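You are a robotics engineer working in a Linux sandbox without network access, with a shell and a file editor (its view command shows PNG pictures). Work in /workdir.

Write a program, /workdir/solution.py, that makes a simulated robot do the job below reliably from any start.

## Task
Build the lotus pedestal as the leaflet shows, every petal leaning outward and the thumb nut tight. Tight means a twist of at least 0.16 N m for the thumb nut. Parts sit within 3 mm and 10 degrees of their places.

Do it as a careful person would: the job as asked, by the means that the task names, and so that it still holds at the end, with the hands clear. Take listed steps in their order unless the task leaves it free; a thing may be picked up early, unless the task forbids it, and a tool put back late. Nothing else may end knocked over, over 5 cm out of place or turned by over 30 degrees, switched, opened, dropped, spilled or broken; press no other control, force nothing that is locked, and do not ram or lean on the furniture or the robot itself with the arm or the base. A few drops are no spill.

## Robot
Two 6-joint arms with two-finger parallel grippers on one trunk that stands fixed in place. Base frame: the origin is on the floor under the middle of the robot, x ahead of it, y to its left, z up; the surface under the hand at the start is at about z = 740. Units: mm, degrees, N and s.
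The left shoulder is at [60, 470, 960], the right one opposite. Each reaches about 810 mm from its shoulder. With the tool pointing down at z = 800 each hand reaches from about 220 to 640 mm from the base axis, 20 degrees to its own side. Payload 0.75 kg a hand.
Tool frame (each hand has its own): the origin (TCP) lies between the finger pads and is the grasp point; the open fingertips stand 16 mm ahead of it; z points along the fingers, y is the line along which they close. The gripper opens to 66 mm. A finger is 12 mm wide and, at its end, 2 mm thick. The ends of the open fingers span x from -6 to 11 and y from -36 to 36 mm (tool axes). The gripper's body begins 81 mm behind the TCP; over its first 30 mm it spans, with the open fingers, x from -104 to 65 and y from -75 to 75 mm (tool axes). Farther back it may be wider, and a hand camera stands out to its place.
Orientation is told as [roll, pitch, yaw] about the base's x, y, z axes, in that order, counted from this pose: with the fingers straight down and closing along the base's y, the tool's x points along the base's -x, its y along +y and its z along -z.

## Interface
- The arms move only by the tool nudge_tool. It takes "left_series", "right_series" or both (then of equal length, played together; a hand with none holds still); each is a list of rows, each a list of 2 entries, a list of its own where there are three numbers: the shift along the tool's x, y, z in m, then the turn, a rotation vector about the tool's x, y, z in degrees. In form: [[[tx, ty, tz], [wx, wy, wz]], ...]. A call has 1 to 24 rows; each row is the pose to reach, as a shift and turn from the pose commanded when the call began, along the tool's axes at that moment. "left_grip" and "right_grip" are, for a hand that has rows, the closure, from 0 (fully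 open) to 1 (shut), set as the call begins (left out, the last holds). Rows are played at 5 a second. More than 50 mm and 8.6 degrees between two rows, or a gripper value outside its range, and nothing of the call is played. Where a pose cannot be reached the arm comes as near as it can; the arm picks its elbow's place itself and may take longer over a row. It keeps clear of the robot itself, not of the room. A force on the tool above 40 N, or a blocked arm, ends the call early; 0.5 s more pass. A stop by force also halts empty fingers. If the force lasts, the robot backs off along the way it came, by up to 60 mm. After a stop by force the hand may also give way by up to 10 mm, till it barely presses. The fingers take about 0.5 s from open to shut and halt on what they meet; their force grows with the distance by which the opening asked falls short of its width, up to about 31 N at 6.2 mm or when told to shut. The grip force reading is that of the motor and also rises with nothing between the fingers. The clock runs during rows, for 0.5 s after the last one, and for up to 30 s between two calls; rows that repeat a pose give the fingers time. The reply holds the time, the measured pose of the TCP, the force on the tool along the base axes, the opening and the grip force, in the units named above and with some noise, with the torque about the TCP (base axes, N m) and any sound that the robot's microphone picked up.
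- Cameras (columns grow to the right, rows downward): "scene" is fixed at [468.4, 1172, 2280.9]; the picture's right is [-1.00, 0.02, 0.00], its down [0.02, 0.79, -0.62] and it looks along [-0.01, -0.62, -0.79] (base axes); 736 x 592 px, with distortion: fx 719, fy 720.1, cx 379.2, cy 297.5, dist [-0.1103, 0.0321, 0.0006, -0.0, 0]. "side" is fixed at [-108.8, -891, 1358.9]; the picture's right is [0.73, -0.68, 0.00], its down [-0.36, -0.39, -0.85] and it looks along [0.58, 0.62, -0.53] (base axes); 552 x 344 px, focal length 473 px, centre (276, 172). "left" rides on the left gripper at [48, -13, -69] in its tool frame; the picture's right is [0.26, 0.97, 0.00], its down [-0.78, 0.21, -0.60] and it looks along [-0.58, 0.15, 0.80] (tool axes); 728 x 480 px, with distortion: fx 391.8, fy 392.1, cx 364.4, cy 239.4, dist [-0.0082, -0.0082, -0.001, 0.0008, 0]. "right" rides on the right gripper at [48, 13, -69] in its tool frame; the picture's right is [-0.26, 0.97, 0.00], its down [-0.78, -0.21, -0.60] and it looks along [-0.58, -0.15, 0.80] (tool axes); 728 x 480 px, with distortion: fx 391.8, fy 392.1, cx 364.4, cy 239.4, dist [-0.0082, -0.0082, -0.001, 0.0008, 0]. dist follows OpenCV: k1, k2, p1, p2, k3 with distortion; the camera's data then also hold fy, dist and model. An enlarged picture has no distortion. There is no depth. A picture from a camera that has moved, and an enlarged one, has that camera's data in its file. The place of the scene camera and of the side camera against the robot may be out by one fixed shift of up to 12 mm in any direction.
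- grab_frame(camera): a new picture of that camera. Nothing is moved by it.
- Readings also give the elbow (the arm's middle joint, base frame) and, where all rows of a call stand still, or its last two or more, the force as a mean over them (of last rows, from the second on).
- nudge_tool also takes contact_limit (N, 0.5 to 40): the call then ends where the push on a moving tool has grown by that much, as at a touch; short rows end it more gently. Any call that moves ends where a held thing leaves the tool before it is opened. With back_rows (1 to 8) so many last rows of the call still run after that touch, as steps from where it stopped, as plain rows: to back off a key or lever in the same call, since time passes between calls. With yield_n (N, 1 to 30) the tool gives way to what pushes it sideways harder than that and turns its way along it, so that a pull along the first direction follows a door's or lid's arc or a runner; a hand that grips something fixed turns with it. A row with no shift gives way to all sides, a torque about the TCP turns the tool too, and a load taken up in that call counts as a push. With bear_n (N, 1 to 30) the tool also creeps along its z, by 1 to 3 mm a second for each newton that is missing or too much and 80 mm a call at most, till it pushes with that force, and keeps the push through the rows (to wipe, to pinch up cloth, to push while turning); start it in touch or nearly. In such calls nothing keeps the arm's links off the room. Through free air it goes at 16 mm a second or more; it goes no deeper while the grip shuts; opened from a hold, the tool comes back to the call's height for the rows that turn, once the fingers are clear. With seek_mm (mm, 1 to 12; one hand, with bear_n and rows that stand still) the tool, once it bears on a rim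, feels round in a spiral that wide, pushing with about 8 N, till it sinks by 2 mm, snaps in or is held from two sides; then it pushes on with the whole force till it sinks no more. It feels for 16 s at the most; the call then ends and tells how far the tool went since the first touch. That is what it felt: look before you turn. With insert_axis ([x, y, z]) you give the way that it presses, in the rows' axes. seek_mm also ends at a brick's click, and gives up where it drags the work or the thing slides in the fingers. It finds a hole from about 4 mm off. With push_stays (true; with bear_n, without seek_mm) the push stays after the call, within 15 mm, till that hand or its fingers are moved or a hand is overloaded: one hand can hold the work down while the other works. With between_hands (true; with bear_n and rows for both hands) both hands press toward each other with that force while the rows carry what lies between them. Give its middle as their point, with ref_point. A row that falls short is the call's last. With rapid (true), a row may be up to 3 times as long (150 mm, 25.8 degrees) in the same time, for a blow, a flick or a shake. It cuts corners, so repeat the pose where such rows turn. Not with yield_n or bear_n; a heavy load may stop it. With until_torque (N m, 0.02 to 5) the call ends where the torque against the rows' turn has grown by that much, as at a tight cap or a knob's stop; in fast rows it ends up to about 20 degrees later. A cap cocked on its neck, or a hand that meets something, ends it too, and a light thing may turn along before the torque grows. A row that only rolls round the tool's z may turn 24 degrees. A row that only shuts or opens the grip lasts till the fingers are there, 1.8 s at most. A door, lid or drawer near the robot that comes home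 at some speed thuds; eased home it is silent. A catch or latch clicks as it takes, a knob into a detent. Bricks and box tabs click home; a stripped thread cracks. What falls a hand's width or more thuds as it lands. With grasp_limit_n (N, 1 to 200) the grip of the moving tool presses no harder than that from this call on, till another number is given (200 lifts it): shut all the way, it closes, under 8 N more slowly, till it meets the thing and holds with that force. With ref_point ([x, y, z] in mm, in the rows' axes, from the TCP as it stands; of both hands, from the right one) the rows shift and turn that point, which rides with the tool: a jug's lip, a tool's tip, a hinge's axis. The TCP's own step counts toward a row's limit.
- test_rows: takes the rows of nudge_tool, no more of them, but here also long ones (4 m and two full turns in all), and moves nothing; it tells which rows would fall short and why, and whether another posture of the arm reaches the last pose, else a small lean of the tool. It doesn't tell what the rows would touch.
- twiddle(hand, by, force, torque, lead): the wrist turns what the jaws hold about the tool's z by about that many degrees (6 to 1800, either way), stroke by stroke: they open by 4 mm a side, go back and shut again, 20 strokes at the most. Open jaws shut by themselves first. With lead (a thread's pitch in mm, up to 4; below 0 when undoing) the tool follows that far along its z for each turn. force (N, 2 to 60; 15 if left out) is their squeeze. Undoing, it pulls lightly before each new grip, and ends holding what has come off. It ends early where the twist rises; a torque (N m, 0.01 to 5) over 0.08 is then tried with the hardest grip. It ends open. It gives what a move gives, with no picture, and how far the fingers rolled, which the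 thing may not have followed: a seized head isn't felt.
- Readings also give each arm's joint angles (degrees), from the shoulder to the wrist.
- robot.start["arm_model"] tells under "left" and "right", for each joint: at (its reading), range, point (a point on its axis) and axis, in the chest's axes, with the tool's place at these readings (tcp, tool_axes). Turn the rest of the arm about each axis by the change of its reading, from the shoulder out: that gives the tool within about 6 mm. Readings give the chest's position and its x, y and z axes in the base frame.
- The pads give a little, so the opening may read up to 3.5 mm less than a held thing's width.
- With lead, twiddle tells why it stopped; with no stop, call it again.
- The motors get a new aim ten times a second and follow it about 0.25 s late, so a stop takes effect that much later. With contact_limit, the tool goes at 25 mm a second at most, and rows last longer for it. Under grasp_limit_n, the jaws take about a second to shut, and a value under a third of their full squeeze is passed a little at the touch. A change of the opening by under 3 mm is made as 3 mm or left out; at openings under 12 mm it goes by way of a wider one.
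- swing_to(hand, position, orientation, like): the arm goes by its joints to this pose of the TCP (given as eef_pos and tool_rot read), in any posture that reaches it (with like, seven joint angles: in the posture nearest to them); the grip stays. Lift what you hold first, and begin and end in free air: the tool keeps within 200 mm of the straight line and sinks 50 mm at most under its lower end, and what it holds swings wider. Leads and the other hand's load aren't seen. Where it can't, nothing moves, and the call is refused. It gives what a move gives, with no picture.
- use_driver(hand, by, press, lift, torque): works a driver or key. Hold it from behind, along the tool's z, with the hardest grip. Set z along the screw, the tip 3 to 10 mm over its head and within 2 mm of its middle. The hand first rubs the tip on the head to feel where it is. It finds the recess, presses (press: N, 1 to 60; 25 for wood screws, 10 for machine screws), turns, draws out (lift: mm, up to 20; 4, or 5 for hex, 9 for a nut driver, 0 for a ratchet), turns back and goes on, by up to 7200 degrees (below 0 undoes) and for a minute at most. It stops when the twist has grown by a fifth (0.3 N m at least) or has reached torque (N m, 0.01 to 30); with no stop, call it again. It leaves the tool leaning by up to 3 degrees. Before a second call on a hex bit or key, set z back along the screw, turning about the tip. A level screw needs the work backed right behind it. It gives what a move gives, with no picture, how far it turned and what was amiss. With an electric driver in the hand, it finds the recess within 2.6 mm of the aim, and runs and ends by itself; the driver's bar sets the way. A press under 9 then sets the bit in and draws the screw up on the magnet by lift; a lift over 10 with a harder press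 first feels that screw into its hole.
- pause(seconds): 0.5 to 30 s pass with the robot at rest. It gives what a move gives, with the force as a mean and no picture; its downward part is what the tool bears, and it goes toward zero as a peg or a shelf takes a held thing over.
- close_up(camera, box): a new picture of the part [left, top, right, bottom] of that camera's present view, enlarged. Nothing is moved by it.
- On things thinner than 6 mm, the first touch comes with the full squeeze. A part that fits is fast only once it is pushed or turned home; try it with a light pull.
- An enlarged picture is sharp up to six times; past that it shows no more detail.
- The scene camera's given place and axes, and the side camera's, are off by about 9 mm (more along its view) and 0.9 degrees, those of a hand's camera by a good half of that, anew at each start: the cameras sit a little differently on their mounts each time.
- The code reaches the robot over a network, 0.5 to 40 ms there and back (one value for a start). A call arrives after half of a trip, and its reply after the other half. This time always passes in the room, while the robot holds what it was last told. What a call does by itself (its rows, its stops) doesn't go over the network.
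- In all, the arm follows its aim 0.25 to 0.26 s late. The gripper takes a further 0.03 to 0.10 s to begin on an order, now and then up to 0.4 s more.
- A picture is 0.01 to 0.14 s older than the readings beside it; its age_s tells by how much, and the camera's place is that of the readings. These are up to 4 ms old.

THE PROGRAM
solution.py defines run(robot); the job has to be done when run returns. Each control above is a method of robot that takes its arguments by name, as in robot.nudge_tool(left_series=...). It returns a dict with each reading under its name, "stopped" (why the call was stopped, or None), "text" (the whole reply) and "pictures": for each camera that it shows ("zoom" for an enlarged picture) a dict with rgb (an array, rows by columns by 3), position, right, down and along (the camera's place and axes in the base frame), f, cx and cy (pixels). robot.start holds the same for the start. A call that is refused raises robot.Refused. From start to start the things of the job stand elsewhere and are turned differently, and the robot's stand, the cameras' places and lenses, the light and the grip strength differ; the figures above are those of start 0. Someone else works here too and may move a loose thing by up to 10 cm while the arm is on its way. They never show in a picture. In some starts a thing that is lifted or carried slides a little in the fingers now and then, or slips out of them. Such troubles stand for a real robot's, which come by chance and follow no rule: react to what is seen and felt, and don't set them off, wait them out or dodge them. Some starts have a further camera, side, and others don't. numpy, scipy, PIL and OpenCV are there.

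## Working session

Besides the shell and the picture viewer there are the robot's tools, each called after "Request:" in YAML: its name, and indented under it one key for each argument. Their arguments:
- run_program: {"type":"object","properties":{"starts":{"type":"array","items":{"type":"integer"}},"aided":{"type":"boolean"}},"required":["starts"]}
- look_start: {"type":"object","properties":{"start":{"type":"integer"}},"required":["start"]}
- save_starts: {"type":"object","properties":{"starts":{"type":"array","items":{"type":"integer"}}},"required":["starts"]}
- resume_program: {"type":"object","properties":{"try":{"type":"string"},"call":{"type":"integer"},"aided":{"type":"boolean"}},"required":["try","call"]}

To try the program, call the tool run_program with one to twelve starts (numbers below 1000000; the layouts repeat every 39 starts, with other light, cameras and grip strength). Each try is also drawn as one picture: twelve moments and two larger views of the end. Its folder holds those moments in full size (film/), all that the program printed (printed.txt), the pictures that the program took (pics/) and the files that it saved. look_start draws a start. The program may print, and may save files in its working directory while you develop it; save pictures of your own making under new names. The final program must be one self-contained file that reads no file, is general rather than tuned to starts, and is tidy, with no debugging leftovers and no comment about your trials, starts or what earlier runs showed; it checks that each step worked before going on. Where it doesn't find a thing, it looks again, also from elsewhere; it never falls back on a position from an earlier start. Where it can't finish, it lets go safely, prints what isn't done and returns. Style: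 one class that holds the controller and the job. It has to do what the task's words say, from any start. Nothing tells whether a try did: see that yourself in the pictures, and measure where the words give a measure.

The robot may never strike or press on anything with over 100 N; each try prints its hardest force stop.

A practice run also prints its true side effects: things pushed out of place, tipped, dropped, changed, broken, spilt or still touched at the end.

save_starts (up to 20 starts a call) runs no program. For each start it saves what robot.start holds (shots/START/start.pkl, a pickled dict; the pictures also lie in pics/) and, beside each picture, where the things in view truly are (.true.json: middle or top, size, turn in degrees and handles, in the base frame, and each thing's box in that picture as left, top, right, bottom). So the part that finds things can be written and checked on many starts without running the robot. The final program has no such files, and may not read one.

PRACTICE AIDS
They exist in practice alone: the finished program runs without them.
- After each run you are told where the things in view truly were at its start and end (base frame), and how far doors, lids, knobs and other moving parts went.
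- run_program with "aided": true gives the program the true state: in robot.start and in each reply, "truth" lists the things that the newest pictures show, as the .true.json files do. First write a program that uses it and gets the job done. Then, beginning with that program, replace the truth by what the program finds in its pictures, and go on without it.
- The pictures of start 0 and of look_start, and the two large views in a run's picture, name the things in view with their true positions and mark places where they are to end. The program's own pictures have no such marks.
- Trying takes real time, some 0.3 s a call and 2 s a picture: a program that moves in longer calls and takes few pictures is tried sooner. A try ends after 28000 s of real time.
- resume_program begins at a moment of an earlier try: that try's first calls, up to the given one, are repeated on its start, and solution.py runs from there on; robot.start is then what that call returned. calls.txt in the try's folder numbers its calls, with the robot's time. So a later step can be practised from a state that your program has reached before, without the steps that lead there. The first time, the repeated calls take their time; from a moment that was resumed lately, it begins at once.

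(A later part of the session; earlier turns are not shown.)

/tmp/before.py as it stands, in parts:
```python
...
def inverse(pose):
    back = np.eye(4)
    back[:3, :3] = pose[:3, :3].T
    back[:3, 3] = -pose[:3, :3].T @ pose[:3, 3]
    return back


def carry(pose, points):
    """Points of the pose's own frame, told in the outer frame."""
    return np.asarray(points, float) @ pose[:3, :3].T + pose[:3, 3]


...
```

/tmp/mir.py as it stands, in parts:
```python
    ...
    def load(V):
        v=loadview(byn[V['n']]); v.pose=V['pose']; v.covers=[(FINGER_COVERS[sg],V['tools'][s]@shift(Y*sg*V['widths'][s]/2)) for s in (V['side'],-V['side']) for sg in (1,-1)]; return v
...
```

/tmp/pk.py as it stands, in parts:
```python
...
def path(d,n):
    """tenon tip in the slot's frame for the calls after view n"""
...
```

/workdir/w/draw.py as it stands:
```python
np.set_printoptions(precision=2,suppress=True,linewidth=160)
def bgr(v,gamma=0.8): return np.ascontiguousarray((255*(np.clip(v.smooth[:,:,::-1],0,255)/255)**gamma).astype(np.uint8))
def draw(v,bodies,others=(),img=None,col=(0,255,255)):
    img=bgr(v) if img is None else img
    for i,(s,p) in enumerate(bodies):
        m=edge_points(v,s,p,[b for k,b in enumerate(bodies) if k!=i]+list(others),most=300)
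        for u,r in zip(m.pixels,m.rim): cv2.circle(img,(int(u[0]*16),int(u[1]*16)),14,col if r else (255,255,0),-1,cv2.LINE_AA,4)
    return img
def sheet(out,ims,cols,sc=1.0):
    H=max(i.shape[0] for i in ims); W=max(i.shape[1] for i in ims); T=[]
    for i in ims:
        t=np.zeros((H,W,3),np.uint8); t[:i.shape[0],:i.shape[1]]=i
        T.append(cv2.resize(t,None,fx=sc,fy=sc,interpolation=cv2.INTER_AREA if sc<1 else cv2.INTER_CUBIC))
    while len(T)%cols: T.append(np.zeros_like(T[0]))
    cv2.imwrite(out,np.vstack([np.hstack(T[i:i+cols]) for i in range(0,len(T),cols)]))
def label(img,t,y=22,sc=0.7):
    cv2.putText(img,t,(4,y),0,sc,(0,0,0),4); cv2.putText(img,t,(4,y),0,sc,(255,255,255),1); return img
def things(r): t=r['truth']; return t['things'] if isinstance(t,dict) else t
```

```bash
cd /workdir && cat src/k_petal.py src/l_nut.py; cat w/sub.py
```

```text
    # ------------------------------------------------------------ petals

    def petal_seats(self, kind):
        """The seats on the base of the slots that are still free."""
        seats = [self.built(kind.ring)[0].seat @ slot for slot in kind.ring.slots]
        return [seat for seat in seats if all(norm((seat - petal.seat)[:3, 3]) > 12 for petal in self.built(kind))]

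    def slotting(self, arm, kind, hold, most=2.6):
        """The best free slot for a petal so held, or None if that costs more than most."""
        options = []
        for seat in self.petal_seats(kind):
            aside = wrap(bearing((self.base.pose @ seat)[:2, 0]) - self.azimuth_of(arm, self.base.pose[:3, 3]))
            options.append(Record(cost=(aside / 45) ** 2 + aside * arm.side / -60, seat=seat,
                                  pose=shift(Z * 34) @ self.base.pose @ seat @ inverse(hold)))
        obstacles = self.obstacles()
        return next((option for option in self.ranked(arm, options) if option.cost < most
                     and self.room_for(arm, [shift(-Z * 34) @ option.pose], 20, obstacles) > 0), None)

    def face_slot_to(self, arm, kind):
        """Turns the base, if need be, until a free slot faces the arm."""
        for _ in range(3):
            if self.slotting(arm, kind, face_hold(kind, 0, 0)) and self.slotting(arm, kind, face_hold(kind, 0, 180)):
                return
            toward = self.azimuth_of(arm, self.base_place())
            asides = np.array([wrap(bearing((self.base.pose @ seat)[:2, 0]) - toward) for seat in self.petal_seats(kind)])
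            yaws = np.arange(-150, 151, 5)
            worth = [np.clip(1.6 - (wrap(asides + yaw) / 40) ** 2, 0, 1.2).sum() - abs(yaw) / 400 for yaw in yaws]
            self.arrange_base(yaws[np.argmax(worth)])
        need(False, "no slot can be brought within reach")

    def receiving(self, arm, kind, hold, width, least):
        """The final grasps by which the other hand can take a part that the arm holds so, with that gap between them."""
        holding, releasing = (self.hand_bodies(arm.side, inverse(hold), min(opening, 66)) for opening in (width, width + 12))
        clear = []
        for grasp in final_grasps(kind):
            grasp.opening = min(grasp.width + 2 * grasp.spare, 66)
            coming = [body for back in (0, 30) for body in
                      self.hand_bodies(-arm.side, inverse(grasp.hold) @ shift(-Z * back), grasp.opening)]
            gap = self.clearance(coming, holding, 12, table=False)
            gap = self.clearance(self.hand_bodies(-arm.side, inverse(grasp.hold), grasp.width), releasing, gap, table=False)
            if gap > least:
                grasp.cost += (1 - gap / 12) ** 2 + max(3.5 - gap, 0) / 2
                clear.append(grasp)
        return clear

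    def plan_passing(self, arm, thing, grasps):
        """The best of these grasps of a thing, with the ease of handing it over counted in; or None."""
        by_style = {}
        for grasp in self.clear_grasps(arm, thing, grasps, 600):
            if by_style.setdefault(grasp.style, grasp) is grasp and not grasp.final:
                takings = self.receiving(arm, thing.kind, grasp.hold, grasp.width, 3.5)
                grasp.cost += min((taking.cost for taking in takings), default=2.5)
            if len(by_style) == 12:
                break
        return min(by_style.values(), key=lambda grasp: grasp.cost, default=None)

    def plan_petal_grasp(self, arm, thing):
        """By its faces if the petal stands free; else by its rims or from the side, in a tight spot with a lean."""
        kind, from_back = thing.kind, (thing.pose @ thing.kind.blade)[2, 0] > 0.3
        grasps = [grasp for grasp in islice(self.clear_grasps(arm, thing, face_grasps(kind)), 4) if grasp.room > 1.5]
        if not grasps:
            grasps = [self.plan_passing(arm, thing, rim_grasps(kind, from_back, 0)
                                        + face_grasps(kind, (36, -36, 55, -55, 80, -80)))]
        if grasps[0] is None or grasps[0].risk > 2:
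            grasps += [self.plan_passing(arm, thing, rim_grasps(kind, from_back, lean)) for lean in (6, -6)]
        return min(filter(None, grasps), key=lambda grasp: grasp.cost, default=None)

    def meetings(self, arm):
        """Yields poses at which the arm may hold its load out, each with the grasp by which the other hand takes it."""
        load, taker, obstacles = arm.load, self.other(arm), self.obstacles()
        grasps = sorted(self.receiving(arm, load.kind, load.hold, load.width, 1.2), key=lambda grasp: grasp.cost)
        if is_one_of(load.kind, PETALS):
            grasps = [grasp for grasp in grasps if self.slotting(taker, load.kind, grasp.hold, 4.5)] or grasps[:2]
        front = carry(self.table, [-self.table_size[0], 0, 0])[0]
        places = [[front + x, self.base.pose[1, 3] + y * arm.side, z]
                  for x in (80, 140) for y, z in ((130, 990), (40, 1040), (170, 930))]
        options, offered = [], []
        for place, grasp, (aside, rise, roll) in product(places, grasps[:6], np.ndindex(5, 4, 8)):
            pointing = heading(self.azimuth_of(taker, place) + 130 + 25 * aside, -5 - 20 * rise)
            pose = frame(place, pointing, Z) @ turn(Z * 45 * roll)
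            giving = self.reach(arm, pose @ grasp.hold @ inverse(load.hold))
            if giving is not None:
                cost = self.strain(arm, giving) + (place[2] - 930) / 400 + np.abs(giving - self.joints(arm)).max() / 400
                options.append(Record(cost=cost + grasp.cost, place=place, pose=pose, grasp=grasp, giving=giving))
        for option in self.ranked(taker, options)[:150]:
            poses = [option.pose @ shift(-Z * back) for back in (0, 30, 62)]
            offer = tool_of(arm.side, option.giving)
            forearm = self.arm_bodies(arm, option.giving)[3:4]
            if (option.place not in offered and self.room_for(arm, [offer, offer @ shift(-Z * 55)], 66, obstacles, 20) >= 20
                    and self.room_for(taker, poses, option.grasp.opening, obstacles + forearm, 20) >= 20):
                offered.append(option.place)
                yield offer, option.grasp

    def hand_over(self, arm):
        """Passes a part to the other hand, which takes it in a final grasp; each try at another place."""
        load, taker, kind = arm.load, self.other(arm), arm.load.kind
        meetings = list(islice(self.meetings(arm), load.tries))
        if not meetings:
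            return self.lay_down(arm)
        offer, grasp = meetings[-1]
        need(self.bring(arm, offer), "no way to the other hand")
        need(arm.load, f"the {kind.name} slipped")
        need(self.travel(taker, self.tool(arm) @ load.hold @ inverse(grasp.hold) @ shift(-Z * 62), width=grasp.opening),
             "no way to the other hand")
        view = self.look(arm, corners_of(kind, self.tool(arm) @ load.hold))
        need(self.measure_load(arm, [view], [2, 2, 2, 4, 4, 4]) > 0.5, f"the {kind.name} isn't seen in the jaws")
        pose = self.tool(arm) @ load.hold @ inverse(grasp.hold)
        need(self.glide(taker, pose @ shift(-Z * 45)) and self.settle(taker, pose @ shift(-Z * 45), tolerance=3) < 4
             and self.glide(taker, pose, 14), "the hands don't meet")
        self.settle(taker, pose, tolerance=1.0, tries=2)
        if not grasp.least < self.grip(taker, 0) < grasp.width + 3:
            self.let_go(taker, grasp.opening)
            need(False, f"the other hand missed the {kind.name}")
        taker.load = Record(kind=kind, hold=grasp.hold, width=taker.width, final=True, tries=0)
        self.let_go(arm, load.width + 12)
        need(taker.load, f"the {kind.name} slipped")
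        self.grip(arm, 66)
        self.measure_load(taker, [self.look(arm, corners_of(kind, self.tool(taker) @ grasp.hold))], [3, 3, 3, 7, 7, 7])

    def insert(self, arm):
        """Sets the petal that the arm holds by its faces into a slot, while the other hand watches."""
        load, watcher, kind = arm.load, self.other(arm), arm.load.kind
        self.locate_base(watcher, self.watch(watcher))
        if not self.slotting(arm, kind, load.hold, 4.5):
            self.face_slot_to(arm, kind)
        way = self.slotting(arm, kind, load.hold, 4.5)
        if way is None:
            return self.lay_down(arm)
        need(self.bring(arm, way.pose), "no way to the slot")
        need(arm.load, f"the {kind.name} slipped")
        self.glide(arm, shift(-Z * 13) @ way.pose)
        hover = self.tool(arm) @ load.hold
        points = np.vstack([carry(self.base.pose @ way.seat, rectangle(6.5, 11, 0.5)),
                            carry(hover, np.vstack([rectangle(7, 14, -TENON), rectangle(9, 19, 2)]))])
        shown = np.vstack([corners_of(kind, hover), corners_of(kind.ring, self.built(kind.ring)[0].pose)])
        seat = self.sight_slot(need(self.side_views(watcher, points, shown), "can't get a look at the slot"), arm, way.seat)
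        seated = self.base.pose @ seat @ inverse(load.hold)
        offset = self.peck(arm, shift(Z * TENON) @ seated, -Z * TENON, 3.8)
        short = TENON if offset is None else self.lower(arm, shift(offset) @ seated, 5, (1.5, 2.5))
        need(arm.load, f"the {kind.name} slipped")
        if short > 4.5 or self.stands_on_ring(watcher, arm, seat):
            self.glide(arm, shift(Z * 30) @ seated, 10, free=False)
            need(False, f"the {kind.name} missed its slot")
        self.let_go(arm, load.width + 16)
        self.confirm_petal(watcher, kind, seat)

    def stands_on_ring(self, watcher, arm, seat):
        """Whether the watching hand plainly sees that the petal slid up in the jaws rather than into its slot."""
        kind, pose = arm.load.kind, self.base.pose @ seat
        view = self.look(watcher, np.vstack([corners_of(kind, pose), corners_of(kind.ring, self.built(kind.ring)[0].pose)]))
        self.true_view(view, self.built(BASE, kind.ring, *PETALS), [(kind.shape, pose)])
        sunk = self.petal_in([view], kind, seat)
        raised = fit_across([view], kind, shift(Z * TENON) @ pose, [2, 2, 1.5, 6, 6, 6], self.shapes())
        if raised.support < max(sunk.support + 0.15, 0.62) or raised.pose[2, 3] - pose[2, 3] < 6:
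            return False
        arm.load.hold = inverse(self.tool(arm)) @ raised.pose
        return True

    def peck(self, arm, entry, tip, depth):
        """Dips the held part's tip at a mouth and round about it; the offset at which it sank that deep, or None.

        With the tool at entry, the tip is in the mouth. Each dip makes up for how far the earlier ones strayed.
        """
        tip, lead = carry(arm.load.hold, tip), np.zeros(3)
        goals = [(entry @ arm.load.hold)[:3, :2] @ step
                 for step in ((0, 0), (1.5, 0), (-1.5, 0), (0, 2), (0, -2), (3, 0), (-3, 0))]
        for count in range(11):
            offset = goals[0] + lead
            above = shift(offset + Z * 3.5) @ entry
            self.glide(arm, above, 8, free=False)
            self.settle(arm, above, tip, 1.5 if count else 0.9, 2)
            self.glide(arm, shift(-Z * (depth + 6.2)) @ above, 4, free=False)
            need(arm.load, "a part slipped from the jaws")
            landed = carry(self.tool(arm), tip) - carry(entry, tip)
            if -landed[2] > depth:
                return offset
            stray = (landed - goals[0]) * [1, 1, 0]
            lead = np.clip(lead - 0.6 * stray, -4, 4)
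            if norm(stray) < 1.2:
                goals.append(goals.pop(0))
        return None

    def sight_slot(self, views, arm, seat):
        """Measures the ring's turn on the post, and the held petal against it; the slot's seat as it is seen."""
        load = arm.load
        ring, held = self.built(load.kind.ring)[0], [(load.kind.shape, self.tool(arm) @ load.hold)]
        seen = [self.true_view(view, self.built(), held) for view in views]
        need(max(seen) > 0.5, "the base isn't where it was")
        found = fit_across(views, ring.kind, ring.pose, [0.4, 0.4, 0.4, 0.3, 0.3, 2.5], self.shapes([ring]) + held, 3)
        play = turn(Z * wrap(bearing(found.pose[:2, 0]) - bearing(ring.pose[:2, 0])))
        for thing in self.built(ring.kind, load.kind):
            thing.seat = play @ thing.seat
        self.put_base(self.base.pose)
        for view in views:
            self.true_view(view, self.built(BASE, ring.kind, load.kind), held)
        present = self.petal_in(views, load.kind, play @ seat, held)
        if present.support > 0.6 and present.share > 0.25:
            self.count_in(present, play @ seat)
            self.draw_back(arm, [Z * 30])
            need(False, "the slot is taken")
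        need(self.measure_load(arm, views, [3, 3, 3, 5, 5, 5]) > 0.5, f"the {load.kind.name} isn't seen in the jaws")
        return play @ seat

    def petal_in(self, views, kind, seat, others=()):
        """How a petal down in this slot fits the views, whatever its colour there."""
        plain = Record(shape=kind.shape, tint=None)
        found = fit_across(views, plain, self.base.pose @ seat @ turn(Y * 3), [1, 1, 2, 2, 4, 2], [*self.shapes(), *others], 3)
        found.kind, found.rise = kind, found.pose[2, 3] - (self.base.pose @ seat)[2, 3]
        return found

    def count_in(self, found, seat):
        self.add(found, seat @ turn(Y * turn_of(inverse(self.base.pose @ seat) @ found.pose)[1]))
        self.put_base(self.base.pose)

    def confirm_petal(self, watcher, kind, seat):
        """Takes a petal for built in, if the watching hand or a new count finds it down in its slot."""
        pose, before = self.base.pose @ seat, len(self.built(kind))
        view = self.look(watcher, corners_of(kind, pose), 35)
        self.true_view(view, self.built(), [(kind.shape, pose)])
        found = self.petal_in([view], kind, seat)
        if found.support > 0.55 and found.rise < 2.5:
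            return self.count_in(found, seat)
        self.count_petals()
        need(len(self.built(kind)) > before, f"the {kind.name} isn't down in its slot")

    def count_petals(self):
        """Looks at the rings from two sides, and puts right which slots hold a petal."""
        views = []
        for arm in self.arms.values():
            views.append(self.locate_base(arm, self.watch(arm)))
            self.true_view(views[-1], self.built())
        for kind in [kind for kind in PETALS if self.built(kind.ring)]:
            for petal in self.built(kind):
                self.forget(petal)
                fits = [self.petal_in([view], kind, petal.seat @ turn(Y * -3)) for view in views]
                if max(found.share for found in fits) < 0.4 or max(found.support for found in fits) > 0.4:
                    self.things.append(petal)
            for seat in self.petal_seats(kind):
                found = self.petal_in(views, kind, seat)
                if found.support > 0.62 and found.share > 0.3 and found.rise < 3.5:
                    self.count_in(found, seat)

    # ------------------------------------------------------------ the thumb nut

    def set_on_stud(self, arm):
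        """Lowers the held nut over the stud's tip, down to the thread."""
        load, watcher = arm.load, self.other(arm)
        if angle_between(load.hold[:3, 2], -Z) > 8 or norm(load.hold[:2, 3]) > 4.5:
            return self.lay_down(arm)
        self.locate_base(watcher, self.watch(watcher))
        seats = [upright(Z * POST_TOP, yaw) for yaw in range(0, 360, 15)]
        ways = self.ranked(arm, [Record(cost=0.0, seat=seat, pose=shift(Z * 16) @ self.base.pose @ seat @ inverse(load.hold))
                                 for seat in seats])
        if not ways:
            self.lay_down(arm)
            return self.arrange_base()
        self.aim_over_post(arm, ways[0])
        entry = self.base.pose @ ways[0].seat @ inverse(load.hold)
        offset = self.peck(arm, entry, np.zeros(3), 5.5)
        if offset is not None:
            self.glide(arm, shift(offset - Z * 11) @ entry, 4, free=False)
        if offset is None or not self.sits_on_stud(watcher, arm):
            self.draw_back(arm, [Z * 25])
            need(False, "the thumb nut doesn't go over the stud")
        arm.load = None
        self.grip(arm, 42)
        self.add(Record(kind=NUT, pose=self.base.pose @ shift(Z * (POST_TOP - 10))), shift(Z * (POST_TOP - 10)))

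    def sits_on_stud(self, watcher, arm):
        """Whether both hands see the held nut upright and well down on the stud."""
        part = self.tool(arm) @ need(arm.load, "the thumb nut slipped").hold
        top = carry(self.base.pose, np.vstack([circle(45, 120, 6), circle(15, POST_TOP + 15, 6)]))
        views = [self.look(arm, top), self.look(watcher, top)]
        for view in views:
            self.true_view(view, self.built(), [(NUT.shape, part)])
        self.measure_load(arm, views, [2, 2, 3, 5, 5, 5])
        seat = inverse(self.base.pose) @ self.tool(arm) @ arm.load.hold
        return seat[2, 3] < POST_TOP - 6 and norm(seat[:2, 3]) < 3 and angle_between(seat[:3, 2], Z) < 9

    def wrist(self, arm, joints):
        """The hand's angle about its own axis; it grows in the sense that tightens."""
        return -arm.side * joints[5]

    def upright_over(self, arm, place, angle):
        """The pose of the tool upright at the place with the hand at that angle, or None if that is out of reach."""
        joints = joints_of(arm.side, frame(place, -Z, X))
        pose = None if joints is None else tool_of(arm.side, np.r_[joints[:5], arm.offsets[5] - arm.side * angle])
        return None if pose is None or self.reach(arm, pose) is None else pose

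    def roll(self, arm, place, angle, step=23, width=None, **options):
        """Turns the upright hand to that angle. Rolling shakes the other joints loose, so their friction isn't led."""
        goal = joints_of(arm.side, frame(place, -Z, X)) - arm.offsets
        aim = np.r_[(goal + (usual_lag(arm.side, goal) + arm.learnt_lag).mean(0))[:5], arm.aim[5]]
        rows = self.within_limits(arm, [aim] * (1 if width is None else 3))
        rows += list(np.linspace(aim, np.r_[aim[:5], -arm.side * angle], 2 + int(abs(angle - self.wrist(arm, aim)) / step))[1:])
        return self.play({arm.side: rows}, width, **options)

    def sight_nut(self, watcher):
        """Measures where the base stands and how far down the stud the nut is."""
        nut = self.built(NUT)[0]
        view = self.locate_base(watcher)
        self.true_view(view, self.built(BASE, *STACK[:-1], *PETALS))
        fits = [fit_across([view], NUT, self.base.pose @ shift(Z * height), [1, 1, 3, 1, 1, 1], self.shapes([nut]))
                for height in np.arange(LEVELS[NUT.name], POST_TOP - 2, 4)]
        found = max(fits, key=lambda match: match.support)
        nut.seen = found.support > 0.4
        if found.support > 0.55:
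            nut.seat = shift(Z * (found.pose[2, 3] - TABLE))
            nut.pose = self.base.pose @ nut.seat
        return nut

    def straddle(self, arm, nut, angle):
        """Brings the open, upright hand round the nut at that angle; tells where the tool then stands.

        Small misses are left alone: the jaws draw the base under the hand's axis.
        """
        place, here = nut.pose[:3, 3] + Z * (TIP[2] + NUT.grip[1] + 0.5), self.tool(arm)[:3, 3]
        near = norm((here - place)[:2]) < 5 and abs(here[2] - place[2]) < 12
        if near:
            place[:2] = (here + 0.25 * (place - here))[:2]
        pose = self.upright_over(arm, place, angle)
        need(pose is not None, "the thumb nut is out of reach")
        if near:
            self.roll(arm, place, angle, width=42)
        else:
            self.withdraw(arm)
            need(self.bring(arm, shift(Z * 30) @ pose, width=56), "no way to the thumb nut")
            self.settle(arm, shift(Z * 30) @ pose, TIP * Z, 1.2)
            self.glide(arm, pose, 12, free=False)
        self.settle(arm, pose, TIP * Z, 2.0, 2)
        return place

    def withdraw(self, arm):
        """Lifts an empty hand that is about the stud clear of it."""
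        if norm(self.tool(arm)[:3, 3] - carry(self.base.pose, Z * POST_TOP)) < 70:
            self.let_go(arm, 56, Z)

    def turn_nut(self):
        """Turns the nut down the stud stroke by stroke, and tightens it."""
        arm = min(self.arms.values(), key=lambda arm: norm(shoulder_of(arm.side) - self.base.pose[:3, 3]) + 25 * arm.side)
        watcher, toward = self.other(arm), self.azimuth_of(self.other(arm), self.base.pose[:3, 3])
        if self.upright_over(arm, carry(self.base.pose, Z * (POST_TOP + 43)), 0) is None:
            self.withdraw(arm)
            return self.arrange_base()
        wishes = [(abs(aside) / 60 + rise / 40, toward + aside, rise, 330)
                  for aside in range(-60, 61, 20) for rise in (15, 25, 35)]
        need(self.look_at(watcher, carry(self.base.pose, circle(15, 160, 6)), wishes, self.built()),
             "can't get a look at the thumb nut")
        seated = self.twist > 0.12
        for _ in range(14):
            nut = self.sight_nut(watcher)
            place = self.straddle(arm, nut, 0 if seated else -STROKE)
            if self.grip(arm, 0) < 12 and not nut.seen:
                self.forget(nut)
                self.withdraw(arm)
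                need(False, "the thumb nut isn't on the stud")
            if abs(arm.width - NUT.grip[0] + 1.5) < 2:
                step = 23 if nut.seat[2, 3] > LEVELS[NUT.name] + 1 else 12
                seated = seated or not self.roll(arm, place - Z * 4, STROKE - 20, step, until_torque=0.14) or arm.moment > 0.11
                seated = seated and self.tighten(arm, place)
            self.grip(arm, 42)
            if self.twist >= TIGHT:
                return self.withdraw(arm)
        need(False, "the thumb nut doesn't get tight")

    def tighten(self, arm, place):
        """Turns the gripped nut by degrees, bearing down so that the base stays; False if it still runs free."""
        moments = []
        while len(moments) < 9 and self.twist < TIGHT and arm.width > NUT.grip[0] - 2.5:
            self.roll(arm, place - Z * 16, self.wrist(arm, arm.aim) + 2.5)
            moments.append(arm.moment)
            self.twist = max(self.twist, sum(moments[-2:]) / 2)
            if len(moments) > 2 and max(moments[-3:]) < 0.12:
                return False
        return True
def sub(f,a,b):
    f='/workdir/'+f; s=open(f).read(); assert s.count(a)==1,(f,a,s.count(a)); open(f,'w').write(s.replace(a,b))
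def between_marks(f,a,b,new):
    """replace from the start of a up to (not including) b"""
    f='/workdir/'+f; s=open(f).read(); assert s.count(a)==1,(f,a,s.count(a)); i=s.index(a); j=s.index(b,i+1) if b else len(s); open(f,'w').write(s[:i]+new+s[j:])
```

```bash
cd /workdir && cat > /tmp/sl.py <<'E'
exec(open('/workdir/w/dev.py').read())
import re
rows=[]
for d in sorted(glob.glob('/workdir/runs/0[23]*_start*')):
    if not os.path.exists(d+'/log.pkl') or not os.path.exists(d+'/views.pkl'): continue
    try:
        L=pickle.load(open(d+'/log.pkl','rb')); D=pickle.load(open(d+'/views.pkl','rb'))
    except Exception as e: continue
    txt=open(d+'/log.txt').read()
    for m in re.finditer(r'\[(\d+) (\d+)s\]\s+STOPPED.*\((left|right) hand\): the held thing left',txt):
        n=int(m[1]); r=[x for x in L if x['n']==n and 'left_eef_pos' in x]
        if not r: continue
        p=np.array(r[0][m[3]+'_eef_pos'])
        V=[V for V in D['views'] if V['n']<=n and V.get('world')]
        if not V: continue
        W=V[-1]['world']; lf=[t for t in W['things'] if t[0]=='leaflet']
        if not lf or p[2]<830: continue
        q=carry(inverse(lf[0][1]),p); t=carry(inverse(W['table']),p)
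        after=txt[m.end():m.end()+400]
        if 'slipped' not in after: continue
        lost='is to be seen' in txt[m.end():m.end()+6000]
        print(os.path.basename(d),n,m[3],p.round(0),'leaflet',q.round(0),'OVER' if q[0]>-15 and abs(q[1])<225 else '','front',round(t[0]+W['table_size'][0]),'LOST?' if lost else '')
E
timeout 500 python3 /tmp/sl.py
```

```text
024_start11 168 right [ 350. -214.  982.] leaflet [-156. -232.  239.]  front 101 
024_start7 738 right [ 387. -198.  977.] leaflet [-120. -182.  234.]  front 141 
026_start17 192 right [ 477. -501.  841.] leaflet [-120. -570.   98.]  front 125 
027_start12 673 left [352. 165. 934.] leaflet [-159.  163.  192.]  front 96 
027_start16 268 left [390. 161. 987.] leaflet [-159.   99.  245.]  front 89 
027_start16 288 left [394. 171. 972.] leaflet [-154.  109.  229.]  front 94 
027_start7 651 right [ 343. -203.  941.] leaflet [-163. -184.  200.]  front 99 
027_start7 669 right [ 340. -192.  948.] leaflet [-165. -173.  207.]  front 96 
027_start7 690 right [ 340. -204.  939.] leaflet [-166. -185.  198.]  front 96 
028_start10 622 right [ 440. -173. 1008.] leaflet [-113. -116.  266.]  front 140 
028_start25 1040 right [ 417. -350. 1103.] leaflet [ -96. -369.  364.]  front 158 
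028_start7 155 right [ 428. -274.  934.] leaflet [ -87. -265.  194.]  front 180 
029_start10 894 right [ 375. -178. 1227.] leaflet [-179. -122.  485.]  front 75 
029_start10 895 right [ 375. -178. 1227.] leaflet [-178. -122.  485.]  front 75 
029_start17 232 left [ 450.  152. 1008.] leaflet [-138.   83.  266.]  front 110 
029_start17 254 left [585. 447. 896.] leaflet [  0. 375. 155.]  front 250 
029_start19 194 left [461. 131. 980.] leaflet [-84.  69. 238.]  front 163 
029_start25 736 right [ 484. -268.  935.] leaflet [ -25. -290.  195.]  front 225 
029_start29 761 right [ 443. -224.  971.] leaflet [-116. -153.  230.]  front 139 
035_start32 416 left [ 298.  -21. 1018.] leaflet [-147.   72.  277.]  front 102 
035_start32 834 right [ 526. -403.  883.] leaflet [  85. -308.  143.]  front 332 
035_start35 480 left [589. 551. 845.] leaflet [ 47. 481. 103.]  front 294 
035_start37 438 left [625. 391. 835.] leaflet [122. 345.  92.]  front 376 
035_start37 733 right [ 444. -265.  847.] leaflet [ -59. -310.  105.]  front 195 
035_start5 671 left [ 643.  261. 1009.] leaflet [ 38. 210. 268.] OVER front 292 LOST?
035_start7 628 right [ 368. -143.  972.] leaflet [-135. -126.  231.]  front 122 
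```

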